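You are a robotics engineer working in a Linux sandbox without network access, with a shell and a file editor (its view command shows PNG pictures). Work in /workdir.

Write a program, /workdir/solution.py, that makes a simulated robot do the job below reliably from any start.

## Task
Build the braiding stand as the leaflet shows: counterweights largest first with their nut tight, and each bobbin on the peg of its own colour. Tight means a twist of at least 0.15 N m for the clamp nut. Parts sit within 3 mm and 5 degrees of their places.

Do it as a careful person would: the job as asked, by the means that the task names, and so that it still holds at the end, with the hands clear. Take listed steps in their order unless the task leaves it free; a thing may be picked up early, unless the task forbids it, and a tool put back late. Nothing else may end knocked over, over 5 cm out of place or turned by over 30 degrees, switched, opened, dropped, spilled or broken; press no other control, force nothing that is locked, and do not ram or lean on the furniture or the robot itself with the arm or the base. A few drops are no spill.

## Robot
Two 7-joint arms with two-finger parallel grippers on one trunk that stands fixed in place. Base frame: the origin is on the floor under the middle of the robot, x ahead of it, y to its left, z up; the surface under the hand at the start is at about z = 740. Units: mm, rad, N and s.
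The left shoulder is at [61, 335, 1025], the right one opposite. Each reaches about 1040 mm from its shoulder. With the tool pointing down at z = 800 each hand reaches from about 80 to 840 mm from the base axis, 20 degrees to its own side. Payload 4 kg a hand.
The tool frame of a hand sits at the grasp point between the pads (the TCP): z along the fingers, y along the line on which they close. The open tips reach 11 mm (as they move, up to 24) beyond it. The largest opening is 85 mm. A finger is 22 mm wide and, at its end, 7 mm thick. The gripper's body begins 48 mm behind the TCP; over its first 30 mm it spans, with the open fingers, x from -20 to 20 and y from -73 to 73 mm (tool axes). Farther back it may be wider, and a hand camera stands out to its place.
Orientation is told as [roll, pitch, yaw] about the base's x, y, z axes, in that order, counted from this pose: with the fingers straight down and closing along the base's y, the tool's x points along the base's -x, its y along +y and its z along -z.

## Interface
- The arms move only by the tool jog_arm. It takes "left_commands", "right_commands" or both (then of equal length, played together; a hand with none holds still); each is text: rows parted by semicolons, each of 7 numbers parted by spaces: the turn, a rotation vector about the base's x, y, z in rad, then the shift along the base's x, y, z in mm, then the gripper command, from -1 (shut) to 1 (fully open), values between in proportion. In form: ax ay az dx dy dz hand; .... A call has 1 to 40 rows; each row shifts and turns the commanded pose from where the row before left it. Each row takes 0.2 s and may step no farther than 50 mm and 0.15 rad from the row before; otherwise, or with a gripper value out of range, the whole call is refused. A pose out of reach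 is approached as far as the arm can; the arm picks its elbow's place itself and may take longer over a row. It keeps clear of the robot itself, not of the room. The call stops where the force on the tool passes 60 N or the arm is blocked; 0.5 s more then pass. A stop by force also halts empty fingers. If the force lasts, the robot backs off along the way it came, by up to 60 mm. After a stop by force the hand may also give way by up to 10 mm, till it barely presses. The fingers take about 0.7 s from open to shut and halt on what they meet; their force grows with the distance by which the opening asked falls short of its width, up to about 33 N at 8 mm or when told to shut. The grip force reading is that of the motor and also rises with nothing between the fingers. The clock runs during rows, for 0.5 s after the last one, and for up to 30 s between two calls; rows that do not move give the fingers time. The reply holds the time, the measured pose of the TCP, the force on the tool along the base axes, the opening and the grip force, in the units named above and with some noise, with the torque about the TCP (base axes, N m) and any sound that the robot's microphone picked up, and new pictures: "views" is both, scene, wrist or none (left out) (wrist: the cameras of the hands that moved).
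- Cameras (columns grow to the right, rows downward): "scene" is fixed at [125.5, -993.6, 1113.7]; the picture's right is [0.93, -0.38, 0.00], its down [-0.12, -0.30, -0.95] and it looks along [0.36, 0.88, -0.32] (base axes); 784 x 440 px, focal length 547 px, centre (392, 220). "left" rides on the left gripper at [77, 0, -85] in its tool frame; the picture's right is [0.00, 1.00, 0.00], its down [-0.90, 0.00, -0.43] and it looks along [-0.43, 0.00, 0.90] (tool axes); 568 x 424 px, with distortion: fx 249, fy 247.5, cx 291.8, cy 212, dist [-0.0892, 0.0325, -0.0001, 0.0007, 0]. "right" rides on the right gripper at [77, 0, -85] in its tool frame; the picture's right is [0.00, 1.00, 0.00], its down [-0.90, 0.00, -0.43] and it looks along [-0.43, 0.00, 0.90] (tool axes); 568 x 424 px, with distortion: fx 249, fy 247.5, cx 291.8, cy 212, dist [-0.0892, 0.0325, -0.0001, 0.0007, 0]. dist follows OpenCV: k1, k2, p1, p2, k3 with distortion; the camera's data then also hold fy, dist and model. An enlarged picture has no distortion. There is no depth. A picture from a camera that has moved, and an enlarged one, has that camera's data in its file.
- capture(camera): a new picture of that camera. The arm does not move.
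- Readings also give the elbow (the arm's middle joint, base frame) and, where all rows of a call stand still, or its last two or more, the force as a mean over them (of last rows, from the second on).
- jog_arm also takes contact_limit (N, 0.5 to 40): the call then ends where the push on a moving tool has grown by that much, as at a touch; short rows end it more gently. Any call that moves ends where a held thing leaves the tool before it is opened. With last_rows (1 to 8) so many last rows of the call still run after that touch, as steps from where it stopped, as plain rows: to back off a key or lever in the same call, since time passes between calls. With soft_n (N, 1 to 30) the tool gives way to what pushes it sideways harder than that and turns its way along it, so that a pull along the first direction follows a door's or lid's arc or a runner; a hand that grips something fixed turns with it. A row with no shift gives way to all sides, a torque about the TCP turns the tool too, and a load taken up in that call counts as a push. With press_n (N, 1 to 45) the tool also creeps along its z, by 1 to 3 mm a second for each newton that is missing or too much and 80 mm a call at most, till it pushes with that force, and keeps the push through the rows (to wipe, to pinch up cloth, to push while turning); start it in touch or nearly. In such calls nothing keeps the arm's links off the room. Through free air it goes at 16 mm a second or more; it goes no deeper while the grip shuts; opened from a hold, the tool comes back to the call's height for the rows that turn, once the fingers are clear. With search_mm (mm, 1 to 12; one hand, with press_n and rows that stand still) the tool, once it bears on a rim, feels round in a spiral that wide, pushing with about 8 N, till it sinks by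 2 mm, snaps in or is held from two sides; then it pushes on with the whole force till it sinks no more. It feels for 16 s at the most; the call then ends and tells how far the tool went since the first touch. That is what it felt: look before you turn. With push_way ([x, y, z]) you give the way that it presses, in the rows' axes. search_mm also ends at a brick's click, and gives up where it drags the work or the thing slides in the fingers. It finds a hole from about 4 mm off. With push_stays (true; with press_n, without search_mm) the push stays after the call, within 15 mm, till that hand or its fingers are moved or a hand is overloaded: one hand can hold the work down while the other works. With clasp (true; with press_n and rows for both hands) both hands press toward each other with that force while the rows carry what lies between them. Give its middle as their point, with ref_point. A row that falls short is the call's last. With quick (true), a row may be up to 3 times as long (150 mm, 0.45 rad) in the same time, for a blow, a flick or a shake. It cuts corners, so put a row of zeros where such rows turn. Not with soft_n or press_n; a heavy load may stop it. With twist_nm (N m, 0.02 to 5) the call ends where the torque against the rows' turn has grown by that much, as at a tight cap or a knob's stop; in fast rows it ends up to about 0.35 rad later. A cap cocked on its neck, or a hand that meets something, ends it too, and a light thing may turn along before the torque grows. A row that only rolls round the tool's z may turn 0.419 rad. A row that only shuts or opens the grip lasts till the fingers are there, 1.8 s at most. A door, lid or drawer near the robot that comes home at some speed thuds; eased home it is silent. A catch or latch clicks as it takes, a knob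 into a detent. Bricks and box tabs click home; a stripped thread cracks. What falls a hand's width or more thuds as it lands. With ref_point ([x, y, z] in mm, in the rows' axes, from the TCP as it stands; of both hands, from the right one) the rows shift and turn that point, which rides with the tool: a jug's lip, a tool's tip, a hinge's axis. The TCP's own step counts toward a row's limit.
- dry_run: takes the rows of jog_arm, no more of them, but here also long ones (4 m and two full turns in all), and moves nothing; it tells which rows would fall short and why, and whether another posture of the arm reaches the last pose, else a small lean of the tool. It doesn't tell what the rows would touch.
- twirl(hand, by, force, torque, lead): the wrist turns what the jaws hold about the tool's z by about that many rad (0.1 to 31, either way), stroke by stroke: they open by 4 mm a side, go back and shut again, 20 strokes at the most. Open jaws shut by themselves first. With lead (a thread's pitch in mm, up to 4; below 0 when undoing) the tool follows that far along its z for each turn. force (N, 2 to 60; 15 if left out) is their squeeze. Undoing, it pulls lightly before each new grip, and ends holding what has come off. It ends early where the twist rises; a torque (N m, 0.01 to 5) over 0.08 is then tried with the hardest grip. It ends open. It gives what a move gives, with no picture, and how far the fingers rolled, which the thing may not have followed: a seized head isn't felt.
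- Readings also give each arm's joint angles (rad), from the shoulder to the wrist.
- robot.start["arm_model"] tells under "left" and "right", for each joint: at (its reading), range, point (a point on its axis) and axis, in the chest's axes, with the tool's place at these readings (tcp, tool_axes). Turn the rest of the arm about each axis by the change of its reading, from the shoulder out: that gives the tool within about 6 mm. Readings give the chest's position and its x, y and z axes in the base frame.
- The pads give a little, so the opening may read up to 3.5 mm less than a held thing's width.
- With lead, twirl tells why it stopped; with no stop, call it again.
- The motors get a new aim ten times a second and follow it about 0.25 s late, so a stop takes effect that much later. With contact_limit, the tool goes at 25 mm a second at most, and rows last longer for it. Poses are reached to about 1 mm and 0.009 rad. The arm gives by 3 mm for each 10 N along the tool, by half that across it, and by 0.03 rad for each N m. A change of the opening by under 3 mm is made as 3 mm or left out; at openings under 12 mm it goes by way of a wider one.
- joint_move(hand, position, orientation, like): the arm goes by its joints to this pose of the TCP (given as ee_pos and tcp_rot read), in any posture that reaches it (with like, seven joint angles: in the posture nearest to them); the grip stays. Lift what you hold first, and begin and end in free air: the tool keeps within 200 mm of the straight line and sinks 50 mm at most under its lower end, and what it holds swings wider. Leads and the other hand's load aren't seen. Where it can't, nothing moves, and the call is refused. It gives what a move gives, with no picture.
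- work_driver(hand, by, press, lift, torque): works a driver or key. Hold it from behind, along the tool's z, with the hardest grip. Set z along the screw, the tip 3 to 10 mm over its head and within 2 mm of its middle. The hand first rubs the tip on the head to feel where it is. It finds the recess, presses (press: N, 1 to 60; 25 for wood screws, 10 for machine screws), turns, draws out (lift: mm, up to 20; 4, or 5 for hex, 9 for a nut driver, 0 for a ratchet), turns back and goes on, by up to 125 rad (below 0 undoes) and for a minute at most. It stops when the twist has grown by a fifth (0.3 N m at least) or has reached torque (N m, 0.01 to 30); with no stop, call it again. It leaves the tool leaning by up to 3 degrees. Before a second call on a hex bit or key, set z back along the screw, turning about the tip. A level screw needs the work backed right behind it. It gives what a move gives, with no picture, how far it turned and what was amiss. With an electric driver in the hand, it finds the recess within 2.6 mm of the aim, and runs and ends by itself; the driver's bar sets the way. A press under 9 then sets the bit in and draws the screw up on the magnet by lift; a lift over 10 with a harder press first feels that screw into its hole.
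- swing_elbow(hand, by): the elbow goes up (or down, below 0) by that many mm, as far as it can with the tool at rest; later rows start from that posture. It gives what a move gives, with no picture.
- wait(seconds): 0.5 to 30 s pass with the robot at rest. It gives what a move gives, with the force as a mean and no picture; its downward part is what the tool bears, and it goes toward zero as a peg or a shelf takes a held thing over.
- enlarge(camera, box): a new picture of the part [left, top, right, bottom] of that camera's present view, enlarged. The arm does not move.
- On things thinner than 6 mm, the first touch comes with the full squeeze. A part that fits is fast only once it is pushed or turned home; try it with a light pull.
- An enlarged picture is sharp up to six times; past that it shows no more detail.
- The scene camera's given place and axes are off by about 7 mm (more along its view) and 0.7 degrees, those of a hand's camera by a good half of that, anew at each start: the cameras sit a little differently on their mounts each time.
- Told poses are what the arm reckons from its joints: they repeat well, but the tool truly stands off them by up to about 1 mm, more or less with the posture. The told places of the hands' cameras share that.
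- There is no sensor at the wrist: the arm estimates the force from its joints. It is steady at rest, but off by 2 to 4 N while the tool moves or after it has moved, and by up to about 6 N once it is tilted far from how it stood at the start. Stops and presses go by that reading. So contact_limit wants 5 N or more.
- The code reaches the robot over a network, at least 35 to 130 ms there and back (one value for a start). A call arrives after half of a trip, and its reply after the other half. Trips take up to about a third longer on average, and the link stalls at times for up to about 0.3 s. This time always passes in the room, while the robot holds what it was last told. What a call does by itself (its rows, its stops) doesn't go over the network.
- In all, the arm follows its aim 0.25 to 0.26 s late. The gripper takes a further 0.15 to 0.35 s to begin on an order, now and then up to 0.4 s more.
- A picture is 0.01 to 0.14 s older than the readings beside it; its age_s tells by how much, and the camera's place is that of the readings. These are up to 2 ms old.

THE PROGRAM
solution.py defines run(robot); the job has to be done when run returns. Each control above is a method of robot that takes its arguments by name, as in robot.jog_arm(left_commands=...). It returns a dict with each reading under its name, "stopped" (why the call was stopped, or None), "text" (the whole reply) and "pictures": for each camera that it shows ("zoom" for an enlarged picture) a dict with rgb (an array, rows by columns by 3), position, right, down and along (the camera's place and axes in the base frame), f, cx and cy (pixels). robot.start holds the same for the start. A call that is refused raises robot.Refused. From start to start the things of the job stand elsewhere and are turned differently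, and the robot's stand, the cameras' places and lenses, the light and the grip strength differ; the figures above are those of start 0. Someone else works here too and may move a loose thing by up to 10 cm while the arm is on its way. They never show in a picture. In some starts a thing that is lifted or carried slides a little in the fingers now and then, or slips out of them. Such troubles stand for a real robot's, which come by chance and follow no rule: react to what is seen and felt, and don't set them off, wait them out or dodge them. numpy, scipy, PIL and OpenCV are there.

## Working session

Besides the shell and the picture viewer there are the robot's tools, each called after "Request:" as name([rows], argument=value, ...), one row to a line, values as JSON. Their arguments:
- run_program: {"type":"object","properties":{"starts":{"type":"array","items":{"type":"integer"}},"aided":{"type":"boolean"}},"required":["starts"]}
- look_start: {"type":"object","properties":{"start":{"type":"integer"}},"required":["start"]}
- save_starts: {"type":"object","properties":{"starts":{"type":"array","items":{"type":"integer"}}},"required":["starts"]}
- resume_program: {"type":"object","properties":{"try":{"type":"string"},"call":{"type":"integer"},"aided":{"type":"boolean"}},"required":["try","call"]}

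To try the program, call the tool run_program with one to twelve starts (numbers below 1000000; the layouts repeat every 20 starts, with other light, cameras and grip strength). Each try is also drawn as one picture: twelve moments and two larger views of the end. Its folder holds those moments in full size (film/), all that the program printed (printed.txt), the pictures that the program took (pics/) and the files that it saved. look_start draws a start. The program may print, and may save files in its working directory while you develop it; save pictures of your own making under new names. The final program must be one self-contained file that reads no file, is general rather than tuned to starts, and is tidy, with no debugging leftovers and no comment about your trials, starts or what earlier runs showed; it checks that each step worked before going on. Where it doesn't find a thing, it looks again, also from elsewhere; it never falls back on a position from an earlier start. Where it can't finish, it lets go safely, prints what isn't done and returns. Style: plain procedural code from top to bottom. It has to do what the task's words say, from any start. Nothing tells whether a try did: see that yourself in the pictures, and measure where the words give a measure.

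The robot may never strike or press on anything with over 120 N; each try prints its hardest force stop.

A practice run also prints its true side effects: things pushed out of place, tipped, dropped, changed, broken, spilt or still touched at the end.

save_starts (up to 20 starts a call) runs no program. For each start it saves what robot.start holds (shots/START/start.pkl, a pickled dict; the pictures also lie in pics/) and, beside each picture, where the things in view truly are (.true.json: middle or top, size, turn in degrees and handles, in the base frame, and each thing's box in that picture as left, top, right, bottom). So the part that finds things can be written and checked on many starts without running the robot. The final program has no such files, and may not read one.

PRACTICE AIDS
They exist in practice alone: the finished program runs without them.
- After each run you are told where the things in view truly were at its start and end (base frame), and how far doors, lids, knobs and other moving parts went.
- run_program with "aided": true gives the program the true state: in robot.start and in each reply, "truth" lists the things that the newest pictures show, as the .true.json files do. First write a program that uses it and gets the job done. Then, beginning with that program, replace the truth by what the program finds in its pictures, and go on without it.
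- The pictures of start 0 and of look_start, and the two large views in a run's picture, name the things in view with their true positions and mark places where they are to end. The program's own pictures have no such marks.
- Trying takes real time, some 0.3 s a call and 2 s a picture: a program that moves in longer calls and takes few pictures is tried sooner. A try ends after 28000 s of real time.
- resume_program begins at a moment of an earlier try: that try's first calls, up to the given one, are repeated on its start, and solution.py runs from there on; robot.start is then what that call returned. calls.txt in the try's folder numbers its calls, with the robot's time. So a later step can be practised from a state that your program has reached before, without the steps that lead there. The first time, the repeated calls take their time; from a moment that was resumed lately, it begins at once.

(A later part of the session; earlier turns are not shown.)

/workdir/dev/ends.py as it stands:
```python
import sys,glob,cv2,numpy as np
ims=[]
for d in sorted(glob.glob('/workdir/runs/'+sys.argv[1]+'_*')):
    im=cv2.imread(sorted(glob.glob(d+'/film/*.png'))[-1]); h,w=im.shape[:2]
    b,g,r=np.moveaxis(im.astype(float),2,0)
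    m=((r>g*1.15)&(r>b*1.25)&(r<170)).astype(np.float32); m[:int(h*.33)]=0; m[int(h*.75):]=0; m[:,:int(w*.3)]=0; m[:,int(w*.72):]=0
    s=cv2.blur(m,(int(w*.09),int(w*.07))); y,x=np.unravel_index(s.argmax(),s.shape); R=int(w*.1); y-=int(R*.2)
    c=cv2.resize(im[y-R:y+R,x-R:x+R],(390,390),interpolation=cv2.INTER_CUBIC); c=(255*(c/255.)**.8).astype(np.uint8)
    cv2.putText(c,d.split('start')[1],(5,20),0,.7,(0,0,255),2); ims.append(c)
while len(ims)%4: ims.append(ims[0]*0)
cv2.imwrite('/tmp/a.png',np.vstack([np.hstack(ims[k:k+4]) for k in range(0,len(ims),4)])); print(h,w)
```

View /tmp/a.png

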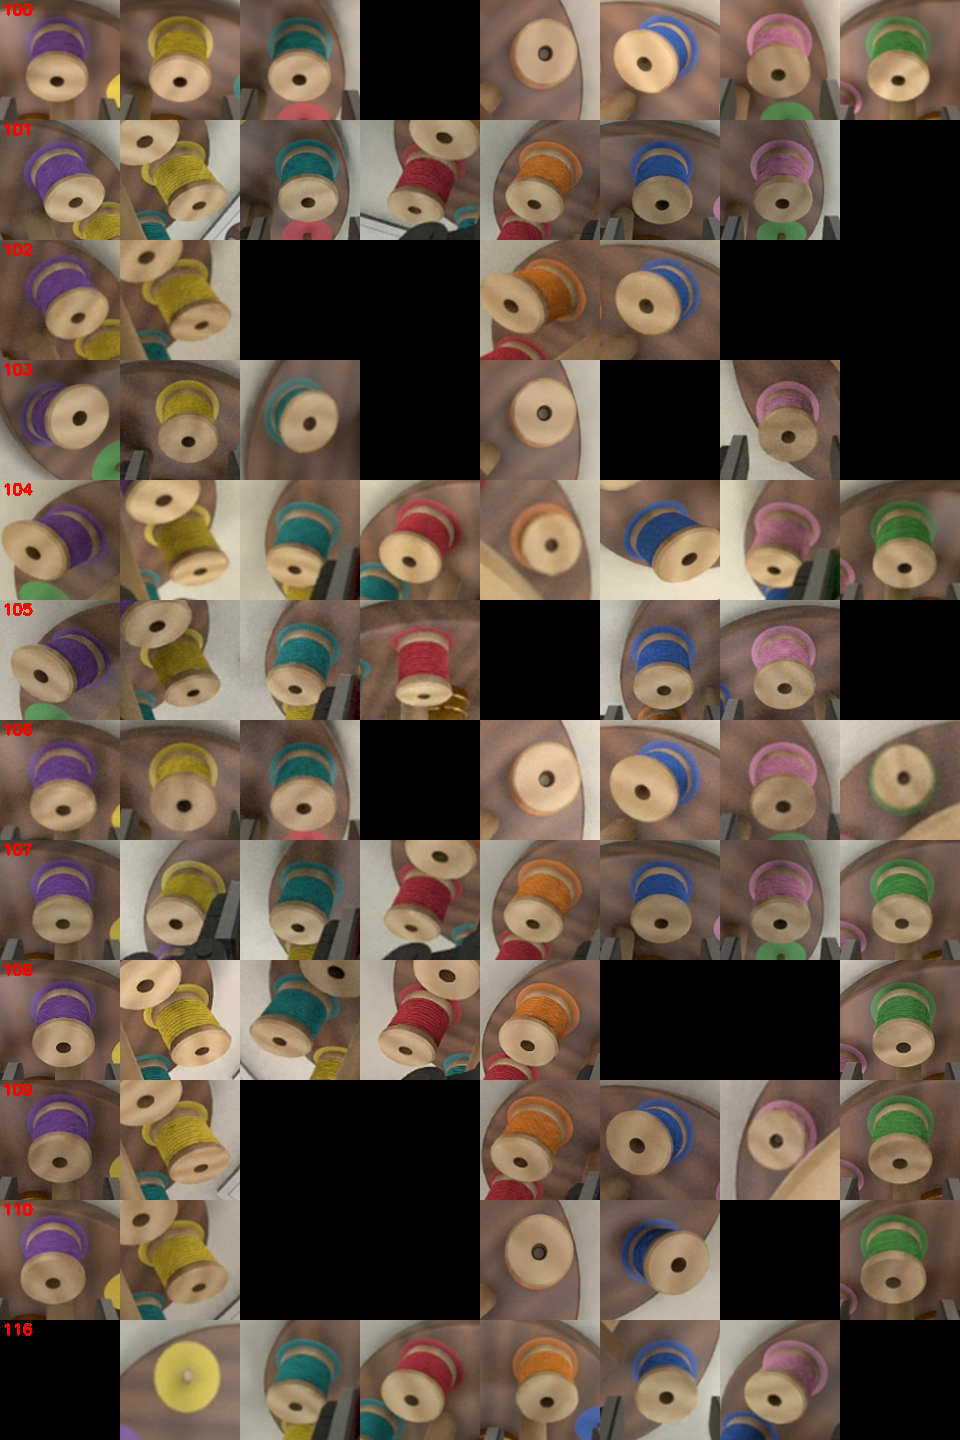

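```bash
cd /workdir; cp solution.py /tmp/solution_032.py; cat runs/032_start102/printed.txt; sed -n 25,50p runs/032_start102/calls.txt | tr '\n' ';'; ls runs/032_start102/pics/*.png | sed 's/.*\///' | head -24 | tr '\n' ' '; echo; ls runs/032_start116/pics/*.png | sed 's/.*\///' | tail -42 | tr '\n' ' '; python3 - <<'EOF'
import glob,cv2,numpy as np
fs=sorted(glob.glob('/workdir/runs/032_start116/pics/*.png'))[-40:-16]
ims=[cv2.resize(cv2.imread(f),(284,212),interpolation=cv2.INTER_AREA) for f in fs]
for f,i in zip(fs,ims): cv2.putText(i,f[-13:-4],(2,14),0,.5,(0,0,255),1)
cv2.imwrite('/tmp/a.png',np.vstack([np.hstack(ims[k:k+6]) for k in range(0,24,6)]))
EOF
```

```text
largest weight: the fingers shut to 14.4 mm on the largest weight
teal bobbin: the left arm has no free way to [ 490.  500. 1085.]
teal bobbin: the bobbin has left the fingers
top: the top has left the fingers
The braiding stand is built.
25 98.9 s dry_run;26 101.8 s jog_arm;27 103.3 s jog_arm;28 105.3 s jog_arm;29 107.3 s jog_arm;30 112.8 s jog_arm;31 115.0 s jog_arm;32 116.5 s jog_arm;33 116.8 s dry_run;34 118.4 s jog_arm;35 119.8 s jog_arm;36 120.1 s dry_run;37 122.5 s jog_arm;38 124.0 s jog_arm;39 126.0 s dry_run;40 127.3 s jog_arm;41 128.1 s jog_arm;42 130.6 s jog_arm;43 132.6 s jog_arm;44 134.5 s jog_arm;45 136.1 s jog_arm;46 136.6 s dry_run;47 141.1 s jog_arm;48 141.9 s jog_arm;49 143.1 s jog_arm;50 144.1 s jog_arm;000_left.png 000_right.png 000_scene.png 007_left.png 008_left.png 011_right.png 012_right.png 017_left.png 018_left.png 020_left.png 021_left.png 028_right.png 029_right.png 030_right.png 032_right.png 039_right.png 043_right.png 049_right.png 053_right.png 057_right.png 060_right.png 065_right.png 073_right.png 076_right.png 
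243_left.png 252_left.png 258_right.png 261_right.png 265_right.png 274_right.png 277_right.png 281_right.png 285_right.png 294_right.png 299_left.png 302_left.png 307_left.png 313_left.png 316_left.png 319_left.png 324_left.png 333_left.png 336_left.png 339_left.png 344_left.png 353_left.png 356_left.png 359_left.png 364_left.png 371_left.png 374_left.png 377_left.png 381_left.png 390_left.png 394_left.png 397_left.png 401_left.png 407_left.png 410_left.png 414_left.png 419_left.png 424_left.png 427_left.png 430_left.png 434_left.png 443_left.png 
```

View /tmp/a.png

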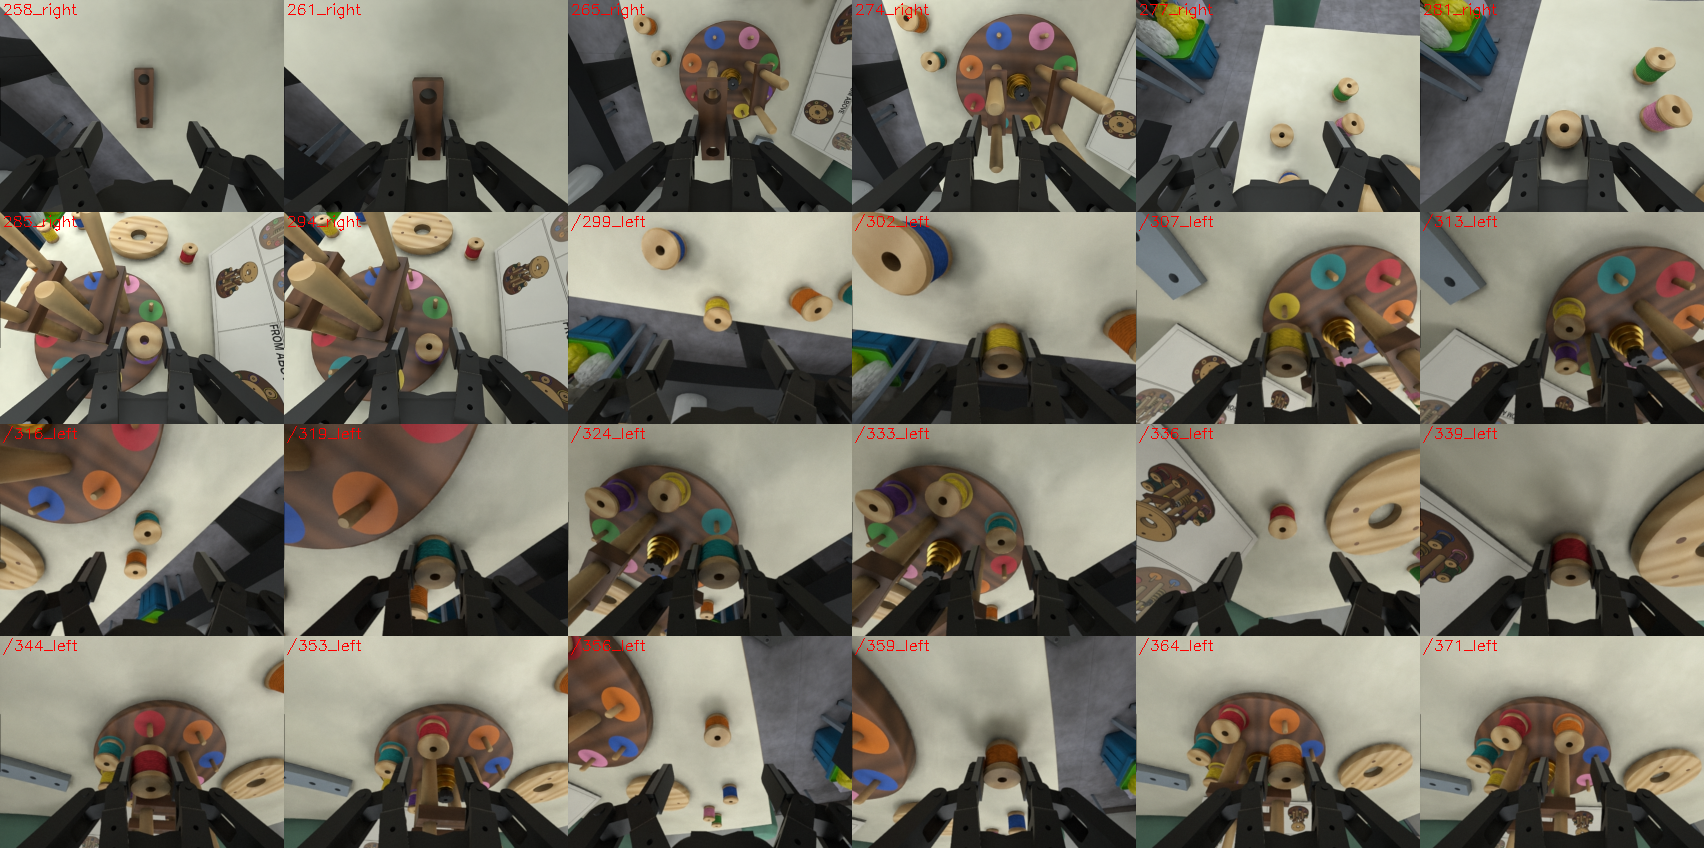

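```bash
cd /workdir; python3 - <<'EOF'
import glob,cv2,numpy as np
al=sorted(glob.glob('/workdir/runs/032_start102/pics/*.png'))
fs=[f for f in al if 39<=int(f.split('/')[-1][:3])<=57][:5]+al[-47:-28]
ims=[cv2.resize(cv2.imread(f),(284,212),interpolation=cv2.INTER_AREA) for f in fs]
for f,i in zip(fs,ims): cv2.putText(i,f.split('/')[-1][:-4],(2,14),0,.5,(0,0,255),1)
cv2.imwrite('/tmp/a.png',np.vstack([np.hstack(ims[k:k+6]) for k in range(0,24,6)]))
EOF
```

```text
(no output)
```

View /tmp/a.png

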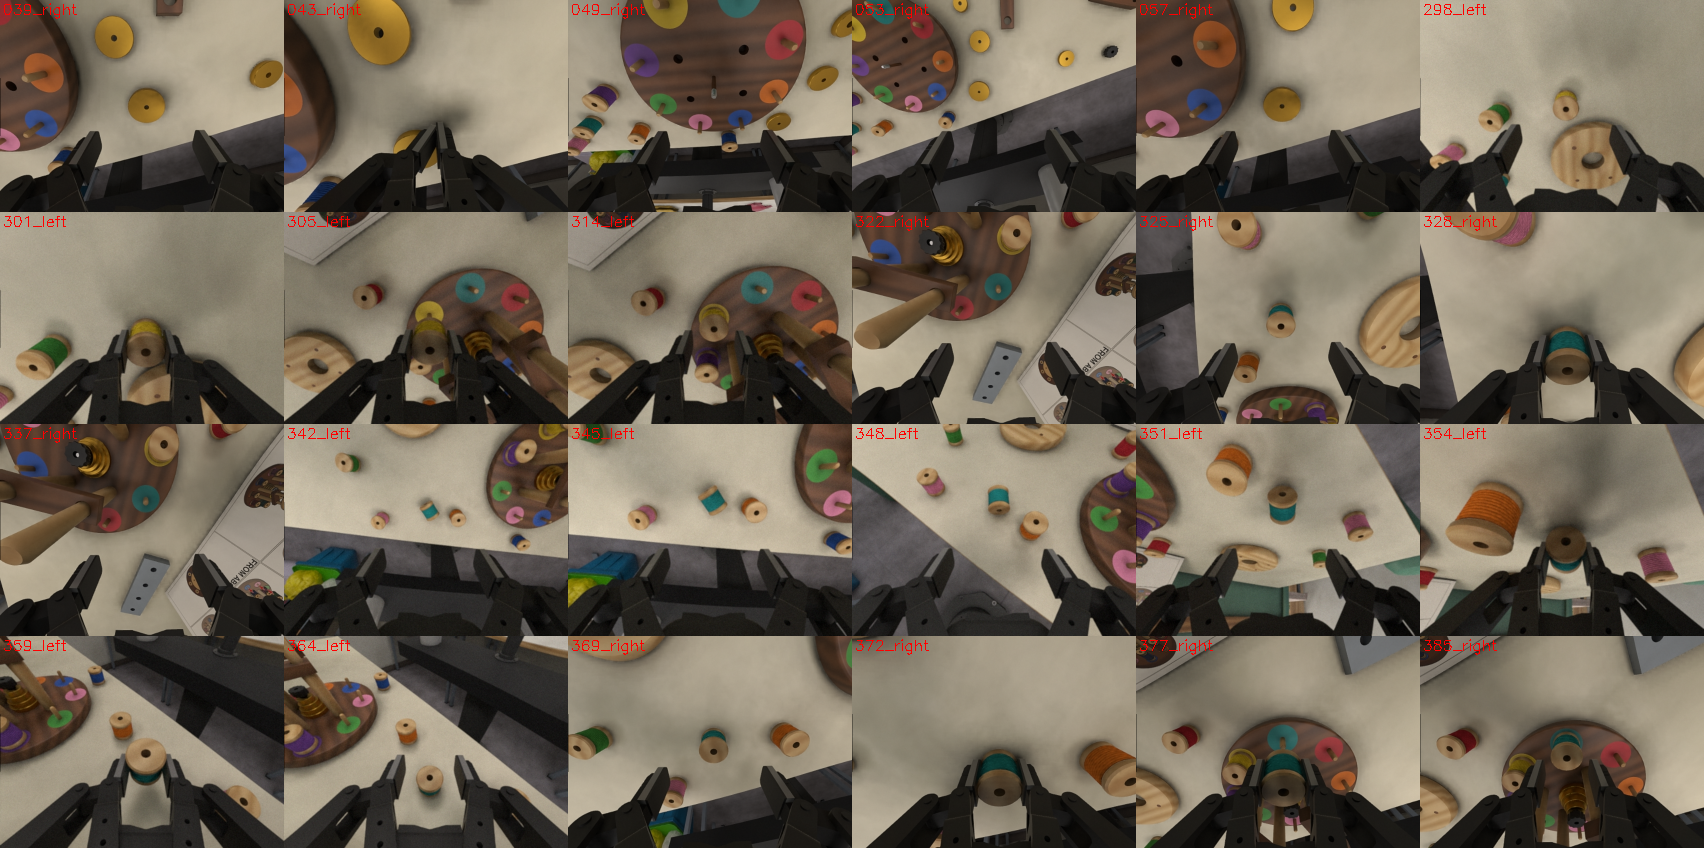

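Request:
run_program(starts=[111,112,113,114,115,117,118,119,122,130,136,143])

```text
start 111: the program ran to its end; ended at 1220 s after 455 calls; force stops 0; side effects: none; picture: runs/033_start111/film.png
truly, at the start (base frame, mm): round stand base middle [479.0, -57.0, 776.0], turned -82.0 degrees; largest counterweight middle [256.0, -68.0, 744.0], turned -2.0 degrees; large counterweight middle [271.0, -158.0, 744.0], turned -65.0 degrees; small counterweight middle [377.0, -288.0, 744.0], turned 35.0 degrees; smallest counterweight middle [253.0, -338.0, 744.0], turned 51.0 degrees; stand leg middle [596.0, -292.0, 835.0], turned -111.0 degrees; stand leg middle [576.0, -342.0, 835.0], turned -111.0 degrees; stand leg middle [556.0, -392.0, 835.0], turned -111.0 degrees; stand leg middle [536.0, -443.0, 835.0], turned -111.0 degrees; leg rail middle [315.0, -537.0, 747.0], turned -73.0 degrees; leg rail middle [373.0, -379.0, 747.0], turned 118.0 degrees; weighted bobbin middle [492.0, 272.0, 759.0], turned 16.0 degrees; weighted bobbin middle [482.0, 133.0, 759.0], turned -138.0 degrees; weighted bobbin middle [295.0, 76.0, 759.0], turned 160.0 degrees; weighted bobbin middle [413.0, 435.0, 759.0], turned -32.0 degrees; weighted bobbin middle [311.0, 165.0, 759.0], turned -91.0 degrees
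truly, at the end (base frame, mm): round stand base middle [479.0, -57.0, 776.0], turned -82.0 degrees; largest counterweight middle [479.0, -57.0, 768.0], turned -4.0 degrees; large counterweight middle [480.0, -56.0, 777.0], turned -68.0 degrees; small counterweight middle [479.0, -56.0, 786.0], turned 32.0 degrees; smallest counterweight middle [479.0, -57.0, 795.0], turned 50.0 degrees; stand leg middle [506.0, -11.0, 840.0], turned -113.0 degrees; stand leg middle [517.0, -94.0, 840.0], turned -114.0 degrees; stand leg middle [441.0, -19.0, 840.0], turned -114.0 degrees; stand leg middle [452.0, -102.0, 840.0], turned -113.0 degrees; leg rail middle [485.0, -98.0, 856.0], turned -83.0 degrees; leg rail middle [474.0, -16.0, 856.0], turned 98.0 degrees; weighted bobbin middle [528.0, -142.0, 783.0], turned -31.0 degrees; weighted bobbin middle [574.0, -82.0, 783.0], turned -130.0 degrees; weighted bobbin middle [564.0, -8.0, 783.0], turned 152.0 degrees; weighted bobbin middle [504.0, 38.0, 783.0], turned 39.0 degrees; weighted bobbin middle [430.0, 28.0, 783.0], turned -135.0 degrees
rail 2: the fingers shut to 0.0 mm on the rail 2
red bobbin: the bobbin has left the fingers
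green bobbin: the bobbin has left the fingers
The braiding stand is built.

start 112: the program ran to its end; ended at 1053 s after 392 calls; force stops 0; side effects: none; picture: runs/033_start112/film.png
truly, at the start (base frame, mm): round stand base middle [438.0, -40.0, 776.0], turned -92.0 degrees; largest counterweight middle [468.0, -264.0, 744.0], turned -89.0 degrees; large counterweight middle [315.0, -293.0, 744.0], turned 48.0 degrees; small counterweight middle [307.0, -421.0, 744.0], turned -84.0 degrees; smallest counterweight middle [482.0, -330.0, 744.0], turned 150.0 degrees; stand leg middle [555.0, -215.0, 835.0], turned -87.0 degrees; stand leg middle [558.0, -269.0, 835.0], turned -87.0 degrees; stand leg middle [561.0, -323.0, 835.0], turned -87.0 degrees; stand leg middle [564.0, -376.0, 835.0], turned -87.0 degrees; leg rail middle [442.0, -509.0, 747.0], turned -98.0 degrees; leg rail middle [584.0, -473.0, 747.0], turned 163.0 degrees; weighted bobbin middle [326.0, 210.0, 759.0], turned -14.0 degrees; weighted bobbin middle [371.0, 303.0, 759.0], turned 158.0 degrees; weighted bobbin middle [578.0, 409.0, 759.0], turned -170.0 degrees; weighted bobbin middle [331.0, 377.0, 759.0], turned 39.0 degrees; weighted bobbin middle [264.0, 157.0, 759.0], turned -29.0 degrees
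truly, at the end (base frame, mm): round stand base middle [438.0, -41.0, 776.0], turned -92.0 degrees; largest counterweight middle [438.0, -41.0, 768.0], turned -91.0 degrees; large counterweight middle [438.0, -41.0, 777.0], turned 46.0 degrees; small counterweight middle [438.0, -41.0, 786.0], turned -88.0 degrees; smallest counterweight middle [438.0, -41.0, 795.0], turned -172.0 degrees; stand leg middle [469.0, -84.0, 840.0], turned -89.0 degrees; stand leg middle [407.0, 3.0, 840.0], turned -89.0 degrees; stand leg middle [403.0, -81.0, 840.0], turned -89.0 degrees; stand leg middle [472.0, 0.0, 840.0], turned -90.0 degrees; leg rail middle [439.0, 2.0, 856.0], turned -92.0 degrees; leg rail middle [436.0, -83.0, 856.0], turned 88.0 degrees; weighted bobbin middle [471.0, -133.0, 783.0], turned -76.0 degrees; weighted bobbin middle [527.0, -82.0, 783.0], turned 173.0 degrees; weighted bobbin middle [530.0, -7.0, 783.0], turned 142.0 degrees; weighted bobbin middle [479.0, 48.0, 783.0], turned 77.0 degrees; weighted bobbin middle [404.0, 51.0, 783.0], turned 123.0 degrees
The braiding stand is built.

start 113: the program ran to its end; ended at 1187 s after 470 calls; force stops 0; side effects: none; picture: runs/033_start113/film.png
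truly, at the start (base frame, mm): round stand base middle [545.0, 51.0, 776.0], turned -92.0 degrees; largest counterweight middle [492.0, -125.0, 744.0], turned 17.0 degrees; large counterweight middle [411.0, -142.0, 744.0], turned -123.0 degrees; small counterweight middle [354.0, -61.0, 744.0], turned 18.0 degrees; smallest counterweight middle [777.0, -276.0, 744.0], turned 14.0 degrees; stand leg middle [650.0, -154.0, 835.0], turned -90.0 degrees; stand leg middle [650.0, -208.0, 835.0], turned -90.0 degrees; stand leg middle [650.0, -262.0, 835.0], turned -90.0 degrees; stand leg middle [650.0, -316.0, 835.0], turned -90.0 degrees; leg rail middle [372.0, -249.0, 747.0], turned -9.0 degrees; leg rail middle [475.0, -368.0, 747.0], turned 81.0 degrees; weighted bobbin middle [735.0, 104.0, 759.0], turned -10.0 degrees; weighted bobbin middle [349.0, 118.0, 759.0], turned 51.0 degrees; weighted bobbin middle [415.0, 566.0, 759.0], turned 132.0 degrees; weighted bobbin middle [494.0, 424.0, 759.0], turned -38.0 degrees; weighted bobbin middle [428.0, 412.0, 759.0], turned -167.0 degrees
truly, at the end (base frame, mm): round stand base middle [545.0, 51.0, 776.0], turned -92.0 degrees; largest counterweight middle [546.0, 51.0, 768.0], turned 19.0 degrees; large counterweight middle [545.0, 51.0, 777.0], turned -125.0 degrees; small counterweight middle [546.0, 51.0, 786.0], turned 17.0 degrees; smallest counterweight middle [545.0, 51.0, 795.0], turned 12.0 degrees; stand leg middle [577.0, 8.0, 840.0], turned -92.0 degrees; stand leg middle [513.0, 94.0, 840.0], turned -93.0 degrees; stand leg middle [511.0, 10.0, 840.0], turned -91.0 degrees; leg rail middle [544.0, 9.0, 856.0], turned 89.0 degrees; weighted bobbin middle [581.0, -41.0, 783.0], turned -2.0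 degrees; weighted bobbin middle [635.0, 11.0, 783.0], turned 133.0 degrees; weighted bobbin middle [637.0, 86.0, 783.0], turned 15.0 degrees; weighted bobbin middle [585.0, 140.0, 783.0], turned 31.0 degrees; weighted bobbin middle [510.0, 142.0, 783.0], turned -9.0 degrees; weighted bobbin middle [456.0, 91.0, 783.0], turned 162.0 degrees; weighted bobbin middle [453.0, 16.0, 783.0], turned 94.0 degrees
rail 1: the rail has left the fingers
red bobbin: the red bobbin does not show on its seat
blue bobbin: the bobbin has left the fingers
The braiding stand is built.

start 114: the program ran to its end; ended at 1010 s after 379 calls; force stops 0; side effects: none; picture: runs/033_start114/film.png
truly, at the start (base frame, mm): round stand base middle [540.0, 15.0, 776.0], turned -90.0 degrees; largest counterweight middle [554.0, -372.0, 744.0], turned 108.0 degrees; large counterweight middle [569.0, -231.0, 744.0], turned 87.0 degrees; small counterweight middle [404.0, -389.0, 744.0], turned -161.0 degrees; smallest counterweight middle [468.0, -314.0, 744.0], turned -177.0 degrees; stand leg middle [645.0, -205.0, 835.0], turned -86.0 degrees; stand leg middle [649.0, -259.0, 835.0], turned -86.0 degrees; stand leg middle [653.0, -313.0, 835.0], turned -86.0 degrees; stand leg middle [656.0, -367.0, 835.0], turned -86.0 degrees; leg rail middle [442.0, -206.0, 747.0], turned -8.0 degrees; leg rail middle [365.0, -117.0, 747.0], turned -168.0 degrees; weighted bobbin middle [507.0, 402.0, 759.0], turned -90.0 degrees; weighted bobbin middle [346.0, 241.0, 759.0], turned -57.0 degrees; weighted bobbin middle [392.0, 382.0, 759.0], turned -3.0 degrees; weighted bobbin middle [354.0, 464.0, 759.0], turned 31.0 degrees; weighted bobbin middle [503.0, 529.0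, 759.0], turned -3.0 degrees
truly, at the end (base frame, mm): round stand base middle [540.0, 15.0, 776.0], turned -90.0 degrees; largest counterweight middle [540.0, 16.0, 768.0], turned 109.0 degrees; large counterweight middle [540.0, 16.0, 777.0], turned 88.0 degrees; small counterweight middle [540.0, 16.0, 786.0], turned -161.0 degrees; smallest counterweight middle [540.0, 15.0, 795.0], turned -178.0 degrees; stand leg middle [573.0, -27.0, 840.0], turned -86.0 degrees; stand leg middle [507.0, 57.0, 840.0], turned -86.0 degrees; stand leg middle [507.0, -27.0, 840.0], turned -87.0 degrees; leg rail middle [540.0, -26.0, 856.0], turned -90.0 degrees; weighted bobbin middle [577.0, -75.0, 783.0], turned -36.0 degrees; weighted bobbin middle [631.0, -22.0, 783.0], turned -30.0 degrees; weighted bobbin middle [577.0, 106.0, 783.0], turned 91.0 degrees; weighted bobbin middle [503.0, 106.0, 783.0], turned 51.0 degrees; weighted bobbin middle [450.0, 53.0, 783.0], turned 59.0 degrees; weighted bobbin middle [450.0, -22.0, 783.0], turned -134.0 degrees; weighted bobbin middle [503.0, -75.0, 783.0], turned 82.0 degrees
The braiding stand is built.

start 115: the program ran to its end; ended at 1102 s after 421 calls; force stops 0; side effects: none; picture: runs/033_start115/film.png
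truly, at the start (base frame, mm): round stand base middle [516.0, -28.0, 776.0], turned -87.0 degrees; largest counterweight middle [417.0, -417.0, 744.0], turned -36.0 degrees; large counterweight middle [428.0, -235.0, 744.0], turned 28.0 degrees; small counterweight middle [343.0, -151.0, 744.0], turned -158.0 degrees; smallest counterweight middle [527.0, -449.0, 744.0], turned -23.0 degrees; stand leg middle [651.0, -279.0, 835.0], turned -81.0 degrees; stand leg middle [659.0, -333.0, 835.0], turned -81.0 degrees; stand leg middle [667.0, -386.0, 835.0], turned -81.0 degrees; stand leg middle [675.0, -440.0, 835.0], turned -81.0 degrees; leg rail middle [516.0, -527.0, 747.0], turned -74.0 degrees; leg rail middle [563.0, -324.0, 747.0], turned -163.0 degrees; weighted bobbin middle [578.0, 149.0, 759.0], turned -157.0 degrees; weighted bobbin middle [390.0, 164.0, 759.0], turned 153.0 degrees; weighted bobbin middle [474.0, 455.0, 759.0], turned -69.0 degrees; weighted bobbin middle [508.0, 175.0, 759.0], turned -99.0 degrees; weighted bobbin middle [617.0, 396.0, 759.0], turned 130.0 degrees
truly, at the end (base frame, mm): round stand base middle [515.0, -28.0, 776.0], turned -87.0 degrees; largest counterweight middle [515.0, -28.0, 768.0], turned -37.0 degrees; large counterweight middle [515.0, -27.0, 777.0], turned 23.0 degrees; small counterweight middle [515.0, -28.0, 786.0], turned -150.0 degrees; smallest counterweight middle [516.0, -28.0, 795.0], turned -26.0 degrees; stand leg middle [546.0, 16.0, 840.0], turned -54.0 degrees; stand leg middle [550.0, -68.0, 840.0], turned -84.0 degrees; stand leg middle [480.0, 13.0, 840.0], turned -63.0 degrees; stand leg middle [484.0, -71.0, 840.0], turned -89.0 degrees; leg rail middle [514.0, 14.0, 856.0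], turned -88.0 degrees; leg rail middle [518.0, -70.0, 856.0], turned -87.0 degrees; weighted bobbin middle [558.0, -116.0, 783.0], turned -161.0 degrees; weighted bobbin middle [608.0, -61.0, 783.0], turned -129.0 degrees; weighted bobbin middle [604.0, 15.0, 783.0], turned 173.0 degrees; weighted bobbin middle [549.0, 65.0, 783.0], turned -36.0 degrees; weighted bobbin middle [474.0, 61.0, 783.0], turned -118.0 degrees
small weight: the fingers shut to 0.0 mm on the small weight
green bobbin: the bobbin has left the fingers
The braiding stand is built.

start 117: the program ran to its end; ended at 1079 s after 405 calls; force stops 0; side effects: none; picture: runs/033_start117/film.png
truly, at the start (base frame, mm): round stand base middle [563.0, 81.0, 776.0], turned -81.0 degrees; largest counterweight middle [442.0, -116.0, 744.0], turned 159.0 degrees; large counterweight middle [370.0, -243.0, 744.0], turned -54.0 degrees; small counterweight middle [357.0, -360.0, 744.0], turned -45.0 degrees; smallest counterweight middle [428.0, -392.0, 744.0], turned -24.0 degrees; stand leg middle [665.0, -113.0, 835.0], turned -94.0 degrees; stand leg middle [661.0, -166.0, 835.0], turned -94.0 degrees; stand leg middle [657.0, -220.0, 835.0], turned -94.0 degrees; stand leg middle [653.0, -274.0, 835.0], turned -94.0 degrees; leg rail middle [467.0, -227.0, 747.0], turned 57.0 degrees; leg rail middle [554.0, -332.0, 747.0], turned 69.0 degrees; weighted bobbin middle [453.0, 415.0, 759.0], turned 56.0 degrees; weighted bobbin middle [415.0, 522.0, 759.0], turned 136.0 degrees; weighted bobbin middle [478.0, 264.0, 759.0], turned 66.0 degrees; weighted bobbin middle [351.0, 470.0, 759.0], turned 101.0 degrees; weighted bobbin middle [375.0, 239.0, 759.0], turned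 -87.0 degrees
truly, at the end (base frame, mm): round stand base middle [563.0, 81.0, 776.0], turned -81.0 degrees; largest counterweight middle [563.0, 81.0, 768.0], turned 157.0 degrees; large counterweight middle [563.0, 81.0, 777.0], turned -55.0 degrees; small counterweight middle [563.0, 82.0, 786.0], turned -57.0 degrees; stand leg middle [602.0, 44.0, 840.0], turned -95.0 degrees; stand leg middle [524.0, 118.0, 840.0], turned -97.0 degrees; stand leg middle [537.0, 35.0, 840.0], turned -100.0 degrees; leg rail middle [570.0, 39.0, 856.0], turned 99.0 degrees; weighted bobbin middle [614.0, -3.0, 783.0], turned 26.0 degrees; weighted bobbin middle [586.0, 177.0, 783.0], turned 169.0 degrees; weighted bobbin middle [512.0, 165.0, 783.0], turned 32.0 degrees; weighted bobbin middle [468.0, 104.0, 783.0], turned -150.0 degrees; weighted bobbin middle [480.0, 30.0, 783.0], turned 144.0 degrees; weighted bobbin middle [540.0, -14.0, 783.0], turned 73.0 degrees; ring top middle [563.0, 81.0, 928.0], turned -81.0 degrees
red bobbin: the left arm has no free way to [614.  -5. 856.]
The braiding stand is built.

start 118: the program ran to its end; ended at 1059 s after 394 calls; force stops 0; side effects: none; picture: runs/033_start118/film.png
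truly, at the start (base frame, mm): round stand base middle [475.0, 87.0, 776.0], turned -90.0 degrees; largest counterweight middle [383.0, -438.0, 744.0], turned -14.0 degrees; large counterweight middle [400.0, -293.0, 744.0], turned 168.0 degrees; small counterweight middle [726.0, -252.0, 744.0], turned 53.0 degrees; smallest counterweight middle [550.0, -392.0, 744.0], turned -54.0 degrees; stand leg middle [593.0, -90.0, 835.0], turned -92.0 degrees; stand leg middle [592.0, -144.0, 835.0], turned -92.0 degrees; stand leg middle [590.0, -198.0, 835.0], turned -92.0 degrees; stand leg middle [588.0, -252.0, 835.0], turned -92.0 degrees; leg rail middle [437.0, -163.0, 747.0], turned -75.0 degrees; leg rail middle [324.0, -177.0, 747.0], turned 74.0 degrees; weighted bobbin middle [455.0, 326.0, 759.0], turned -162.0 degrees; weighted bobbin middle [602.0, 277.0, 759.0], turned 66.0 degrees; weighted bobbin middle [386.0, 286.0, 759.0], turned 125.0 degrees; weighted bobbin middle [465.0, 388.0, 759.0], turned 88.0 degrees; weighted bobbin middle [355.0, 647.0, 759.0], turned 9.0 degrees
truly, at the end (base frame, mm): round stand base middle [475.0, 87.0, 776.0], turned -90.0 degrees; largest counterweight middle [475.0, 87.0, 768.0], turned -14.0 degrees; large counterweight middle [475.0, 87.0, 777.0], turned 168.0 degrees; small counterweight middle [475.0, 88.0, 786.0], turned 55.0 degrees; smallest counterweight middle [475.0, 88.0, 795.0], turned -66.0 degrees; stand leg middle [508.0, 129.0, 840.0], turned -92.0 degrees; stand leg middle [508.0, 45.0, 840.0], turned -92.0 degrees; stand leg middle [442.0, 129.0, 840.0], turned -90.0 degrees; stand leg middle [442.0, 45.0, 840.0], turned -91.0 degrees; leg rail middle [475.0, 130.0, 856.0], turned -90.0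 degrees; leg rail middle [475.0, 45.0, 856.0], turned 90.0 degrees; weighted bobbin middle [513.0, -4.0, 783.0], turned 78.0 degrees; weighted bobbin middle [566.0, 50.0, 783.0], turned 71.0 degrees; weighted bobbin middle [512.0, 178.0, 783.0], turned 128.0 degrees; weighted bobbin middle [437.0, 178.0, 783.0], turned 144.0 degrees; weighted bobbin middle [384.0, 125.0, 783.0], turned -35.0 degrees
The braiding stand is built.

start 119: the program ran to its end; ended at 1317 s after 490 calls; force stops 0; side effects: none; picture: runs/033_start119/film.png
truly, at the start (base frame, mm): round stand base middle [546.0, 52.0, 776.0], turned -86.0 degrees; largest counterweight middle [344.0, -358.0, 744.0], turned 107.0 degrees; large counterweight middle [353.0, -141.0, 744.0], turned -51.0 degrees; small counterweight middle [531.0, -274.0, 744.0], turned -64.0 degrees; smallest counterweight middle [416.0, -367.0, 744.0], turned 52.0 degrees; stand leg middle [626.0, -167.0, 835.0], turned -64.0 degrees; stand leg middle [649.0, -216.0, 835.0], turned -64.0 degrees; stand leg middle [673.0, -264.0, 835.0], turned -64.0 degrees; stand leg middle [697.0, -313.0, 835.0], turned -64.0 degrees; leg rail middle [424.0, -276.0, 747.0], turned -69.0 degrees; leg rail middle [477.0, -187.0, 747.0], turned -64.0 degrees; weighted bobbin middle [738.0, 171.0, 759.0], turned -67.0 degrees; weighted bobbin middle [486.0, 223.0, 759.0], turned -80.0 degrees; weighted bobbin middle [493.0, 288.0, 759.0], turned -71.0 degrees; weighted bobbin middle [414.0, 352.0, 759.0], turned 3.0 degrees; weighted bobbin middle [501.0, 480.0, 759.0], turned 106.0 degrees
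truly, at the end (base frame, mm): round stand base middle [546.0, 52.0, 776.0], turned -86.0 degrees; largest counterweight middle [547.0, 52.0, 768.0], turned 114.0 degrees; large counterweight middle [547.0, 52.0, 777.0], turned -49.0 degrees; small counterweight middle [546.0, 52.0, 786.0], turned -65.0 degrees; smallest counterweight middle [547.0, 52.0, 795.0], turned 50.0 degrees; stand leg middle [582.0, 12.0, 840.0], turned -66.0 degrees; stand leg middle [516.0, 8.0, 840.0], turned -65.0 degrees; leg rail middle [549.0, 11.0, 856.0], turned -86.0 degrees; weighted bobbin middle [590.0, -36.0, 783.0], turned 19.0 degrees; weighted bobbin middle [639.0, 20.0, 783.0], turned -1.0 degrees; weighted bobbin middle [634.0, 95.0, 783.0], turned -175.0 degrees; weighted bobbin middle [578.0, 145.0, 783.0], turned 110.0 degrees; weighted bobbin middle [503.0, 141.0, 783.0], turned -75.0 degrees; weighted bobbin middle [453.0, 84.0, 783.0], turned -152.0 degrees; weighted bobbin middle [458.0, 9.0, 783.0], turned -83.0 degrees; weighted bobbin middle [515.0, -41.0, 783.0], turned 113.0 degrees
purple bobbin: the bobbin has left the fingers
red bobbin: the red bobbin does not show on its seat
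orange bobbin: the bobbin has left the fingers
blue bobbin: the bobbin has left the fingers
The braiding stand is built.

start 122: the program ran to its end; ended at 1041 s after 410 calls; force stops 0; side effects: none; picture: runs/033_start122/film.png
truly, at the start (base frame, mm): round stand base middle [582.0, -94.0, 776.0], turned -88.0 degrees; largest counterweight middle [459.0, -279.0, 744.0], turned 34.0 degrees; large counterweight middle [553.0, -274.0, 744.0], turned 122.0 degrees; small counterweight middle [447.0, -445.0, 744.0], turned -101.0 degrees; smallest counterweight middle [631.0, -268.0, 744.0], turned 41.0 degrees; stand leg middle [739.0, -273.0, 835.0], turned -92.0 degrees; stand leg middle [737.0, -327.0, 835.0], turned -92.0 degrees; stand leg middle [736.0, -381.0, 835.0], turned -92.0 degrees; stand leg middle [734.0, -435.0, 835.0], turned -92.0 degrees; leg rail middle [528.0, -555.0, 747.0], turned -32.0 degrees; leg rail middle [599.0, -354.0, 747.0], turned -109.0 degrees; weighted bobbin middle [748.0, 10.0, 759.0], turned 174.0 degrees; weighted bobbin middle [494.0, 183.0, 759.0], turned 41.0 degrees; weighted bobbin middle [668.0, 341.0, 759.0], turned 155.0 degrees; weighted bobbin middle [564.0, 100.0, 759.0], turned 66.0 degrees; weighted bobbin middle [555.0, 340.0, 759.0], turned -173.0 degrees
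truly, at the end (base frame, mm): round stand base middle [582.0, -93.0, 776.0], turned -88.0 degrees; largest counterweight middle [582.0, -94.0, 768.0], turned 39.0 degrees; large counterweight middle [582.0, -94.0, 777.0], turned 125.0 degrees; small counterweight middle [582.0, -94.0, 786.0], turned -99.0 degrees; smallest counterweight middle [582.0, -94.0, 795.0], turned 43.0 degrees; stand leg middle [550.0, -137.0, 840.0], turned -90.0 degrees; stand leg middle [547.0, -53.0, 840.0], turned -90.0 degrees; stand leg middle [613.0, -50.0, 840.0], turned -89.0 degrees; stand leg middle [616.0, -134.0, 840.0], turned -90.0 degrees; leg rail middle [584.0, -135.0, 856.0], turned -88.0 degrees; weighted bobbin middle [623.0, -183.0, 783.0], turned -139.0 degrees; weighted bobbin middle [674.0, -127.0, 783.0], turned -22.0 degrees; weighted bobbin middle [671.0, -53.0, 783.0], turned 42.0 degrees; weighted bobbin middle [616.0, -1.0, 783.0], turned 128.0 degrees; weighted bobbin middle [542.0, -4.0, 783.0], turned 28.0 degrees; weighted bobbin middle [490.0, -60.0, 783.0], turned 95.0 degrees
largest weight: the fingers shut to 0.0 mm on the largest weight
teal bobbin: the left arm has no free way to [ 490.  500. 1085.]
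The braiding stand is built.

start 130: the program ran to its end; ended at 1355 s after 454 calls; force stops 0; side effects: none; picture: runs/033_start130/film.png
truly, at the start (base frame, mm): round stand base middle [679.0, -16.0, 776.0], turned -84.0 degrees; largest counterweight middle [557.0, -537.0, 744.0], turned -52.0 degrees; large counterweight middle [467.0, -189.0, 744.0], turned -155.0 degrees; small counterweight middle [570.0, -437.0, 744.0], turned -39.0 degrees; smallest counterweight middle [512.0, -355.0, 744.0], turned -129.0 degrees; stand leg middle [712.0, -272.0, 835.0], turned -92.0 degrees; stand leg middle [710.0, -326.0, 835.0], turned -92.0 degrees; stand leg middle [708.0, -380.0, 835.0], turned -92.0 degrees; stand leg middle [707.0, -434.0, 835.0], turned -92.0 degrees; leg rail middle [586.0, -339.0, 747.0], turned -4.0 degrees; leg rail middle [639.0, -226.0, 747.0], turned -6.0 degrees; weighted bobbin middle [500.0, 297.0, 759.0], turned -121.0 degrees; weighted bobbin middle [525.0, 234.0, 759.0], turned -110.0 degrees; weighted bobbin middle [479.0, 128.0, 759.0], turned -35.0 degrees; weighted bobbin middle [566.0, 294.0, 759.0], turned -87.0 degrees; weighted bobbin middle [687.0, 442.0, 759.0], turned -77.0 degrees
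truly, at the end (base frame, mm): round stand base middle [679.0, -16.0, 776.0], turned -84.0 degrees; largest counterweight middle [679.0, -17.0, 768.0], turned -55.0 degrees; stand leg middle [716.0, -55.0, 840.0], turned -106.0 degrees; stand leg middle [641.0, 22.0, 840.0], turned -101.0 degrees; stand leg middle [651.0, -62.0, 840.0], turned -91.0 degrees; leg rail middle [684.0, -58.0, 856.0], turned -84.0 degrees; leg rail middle [674.0, 26.0, 856.0], turned -84.0 degrees; weighted bobbin middle [726.0, -102.0, 783.0], turned -110.0 degrees; weighted bobbin middle [765.0, 31.0, 783.0], turned -21.0 degrees; weighted bobbin middle [706.0, 78.0, 783.0], turned -20.0 degrees; weighted bobbin middle [632.0, 69.0, 783.0], turned -45.0 degrees; weighted bobbin middle [585.0, 11.0, 783.0], turned 83.0 degrees; weighted bobbin middle [593.0, -64.0, 783.0], turned -170.0 degrees; weighted bobbin middle [651.0, -111.0, 783.0], turned 61.0 degrees; ring top middle [679.0, -16.0, 928.0], turned -84.0 degrees; leg block middle [709.0, -353.0, 749.0], turned -92.0 degrees
The braiding stand is built.

start 136: the program ran to its end; ended at 1057 s after 385 calls; force stops 0; side effects: none; picture: runs/033_start136/film.png
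truly, at the start (base frame, mm): round stand base middle [615.0, 85.0, 776.0], turned -178.0 degrees; largest counterweight middle [544.0, -272.0, 744.0], turned 18.0 degrees; large counterweight middle [409.0, -116.0, 744.0], turned 110.0 degrees; small counterweight middle [617.0, -342.0, 744.0], turned -99.0 degrees; smallest counterweight middle [601.0, -94.0, 744.0], turned -106.0 degrees; stand leg middle [743.0, -139.0, 835.0], turned -107.0 degrees; stand leg middle [728.0, -191.0, 835.0], turned -107.0 degrees; stand leg middle [712.0, -242.0, 835.0], turned -107.0 degrees; stand leg middle [697.0, -294.0, 835.0], turned -107.0 degrees; leg rail middle [453.0, -304.0, 747.0], turned -30.0 degrees; leg rail middle [531.0, -157.0, 747.0], turned 9.0 degrees; weighted bobbin middle [770.0, 291.0, 759.0], turned 105.0 degrees; weighted bobbin middle [450.0, 130.0, 759.0], turned -92.0 degrees; weighted bobbin middle [387.0, 316.0, 759.0], turned 119.0 degrees; weighted bobbin middle [437.0, 456.0, 759.0], turned 44.0 degrees; weighted bobbin middle [548.0, 551.0, 759.0], turned -92.0 degrees
truly, at the end (base frame, mm): round stand base middle [614.0, 85.0, 776.0], turned -178.0 degrees; stand leg middle [571.0, 116.0, 840.0], turned -105.0 degrees; stand leg middle [573.0, 50.0, 840.0], turned -104.0 degrees; stand leg middle [656.0, 53.0, 840.0], turned -105.0 degrees; leg rail middle [572.0, 84.0, 856.0], turned 2.0 degrees; leg rail middle [656.0, 86.0, 856.0], turned 1.0 degrees; weighted bobbin middle [524.0, 44.0, 783.0], turned 57.0 degrees; weighted bobbin middle [579.0, -7.0, 783.0], turned -91.0 degrees; weighted bobbin middle [654.0, -4.0, 783.0], turned -14.0 degrees; weighted bobbin middle [706.0, 50.0, 783.0], turned 49.0 degrees; weighted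 bobbin middle [703.0, 125.0, 783.0], turned -5.0 degrees; weighted bobbin middle [649.0, 177.0, 783.0], turned -176.0 degrees; weighted bobbin middle [573.0, 175.0, 783.0], turned -8.0 degrees; weighted bobbin middle [522.0, 120.0, 783.0], turned -158.0 degrees; ring top middle [614.0, 85.0, 928.0], turned 2.0 degrees
The braiding stand is built.

start 143: the program ran to its end; ended at 1055 s after 416 calls; force stops 0; side effects: none; picture: runs/033_start143/film.png
truly, at the start (base frame, mm): round stand base middle [524.0, -96.0, 776.0], turned -91.0 degrees; largest counterweight middle [541.0, -505.0, 744.0], turned -178.0 degrees; large counterweight middle [351.0, -450.0, 744.0], turned 156.0 degrees; small counterweight middle [409.0, -280.0, 744.0], turned -20.0 degrees; smallest counterweight middle [423.0, -396.0, 744.0], turned 54.0 degrees; stand leg middle [639.0, -290.0, 835.0], turned -72.0 degrees; stand leg middle [656.0, -341.0, 835.0], turned -72.0 degrees; stand leg middle [672.0, -392.0, 835.0], turned -72.0 degrees; stand leg middle [689.0, -444.0, 835.0], turned -72.0 degrees; leg rail middle [422.0, -546.0, 747.0], turned -99.0 degrees; leg rail middle [521.0, -349.0, 747.0], turned 94.0 degrees; weighted bobbin middle [699.0, -13.0, 759.0], turned 4.0 degrees; weighted bobbin middle [370.0, 341.0, 759.0], turned -1.0 degrees; weighted bobbin middle [320.0, 208.0, 759.0], turned -148.0 degrees; weighted bobbin middle [538.0, 183.0, 759.0], turned 33.0 degrees; weighted bobbin middle [452.0, 96.0, 759.0], turned -63.0 degrees
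truly, at the end (base frame, mm): round stand base middle [523.0, -96.0, 776.0], turned -91.0 degrees; largest counterweight middle [524.0, -96.0, 768.0], turned -176.0 degrees; large counterweight middle [523.0, -96.0, 777.0], turned 154.0 degrees; small counterweight middle [523.0, -96.0, 786.0], turned -20.0 degrees; smallest counterweight middle [523.0, -96.0, 795.0], turned 54.0 degrees; stand leg middle [557.0, -54.0, 840.0], turned -73.0 degrees; stand leg middle [556.0, -138.0, 840.0], turned -72.0 degrees; stand leg middle [491.0, -53.0, 840.0], turned -73.0 degrees; stand leg middle [490.0, -137.0, 840.0], turned -73.0 degrees; leg rail middle [523.0, -138.0, 856.0], turned -91.0 degrees; leg rail middle [524.0, -53.0, 856.0], turned 89.0 degrees; weighted bobbin middle [560.0, -187.0, 783.0], turned 14.0 degrees; weighted bobbin middle [614.0, -134.0, 783.0], turned 33.0 degrees; weighted bobbin middle [615.0, -59.0, 783.0], turned -114.0 degrees; weighted bobbin middle [562.0, -6.0, 783.0], turned 92.0 degrees; weighted bobbin middle [487.0, -4.0, 783.0], turned -14.0 degrees
rail 2: the fingers shut to 0.0 mm on the rail 2
The braiding stand is built.
```

```bash
cd /workdir && cmp solution.py /tmp/solution_032.py && echo same && python3 dev/ends.py 033 && ls -la /tmp/a.png
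```

```text
same
400 640
-rw-r--r-- 1 agent agent 1807262 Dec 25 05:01 /tmp/a.png
```

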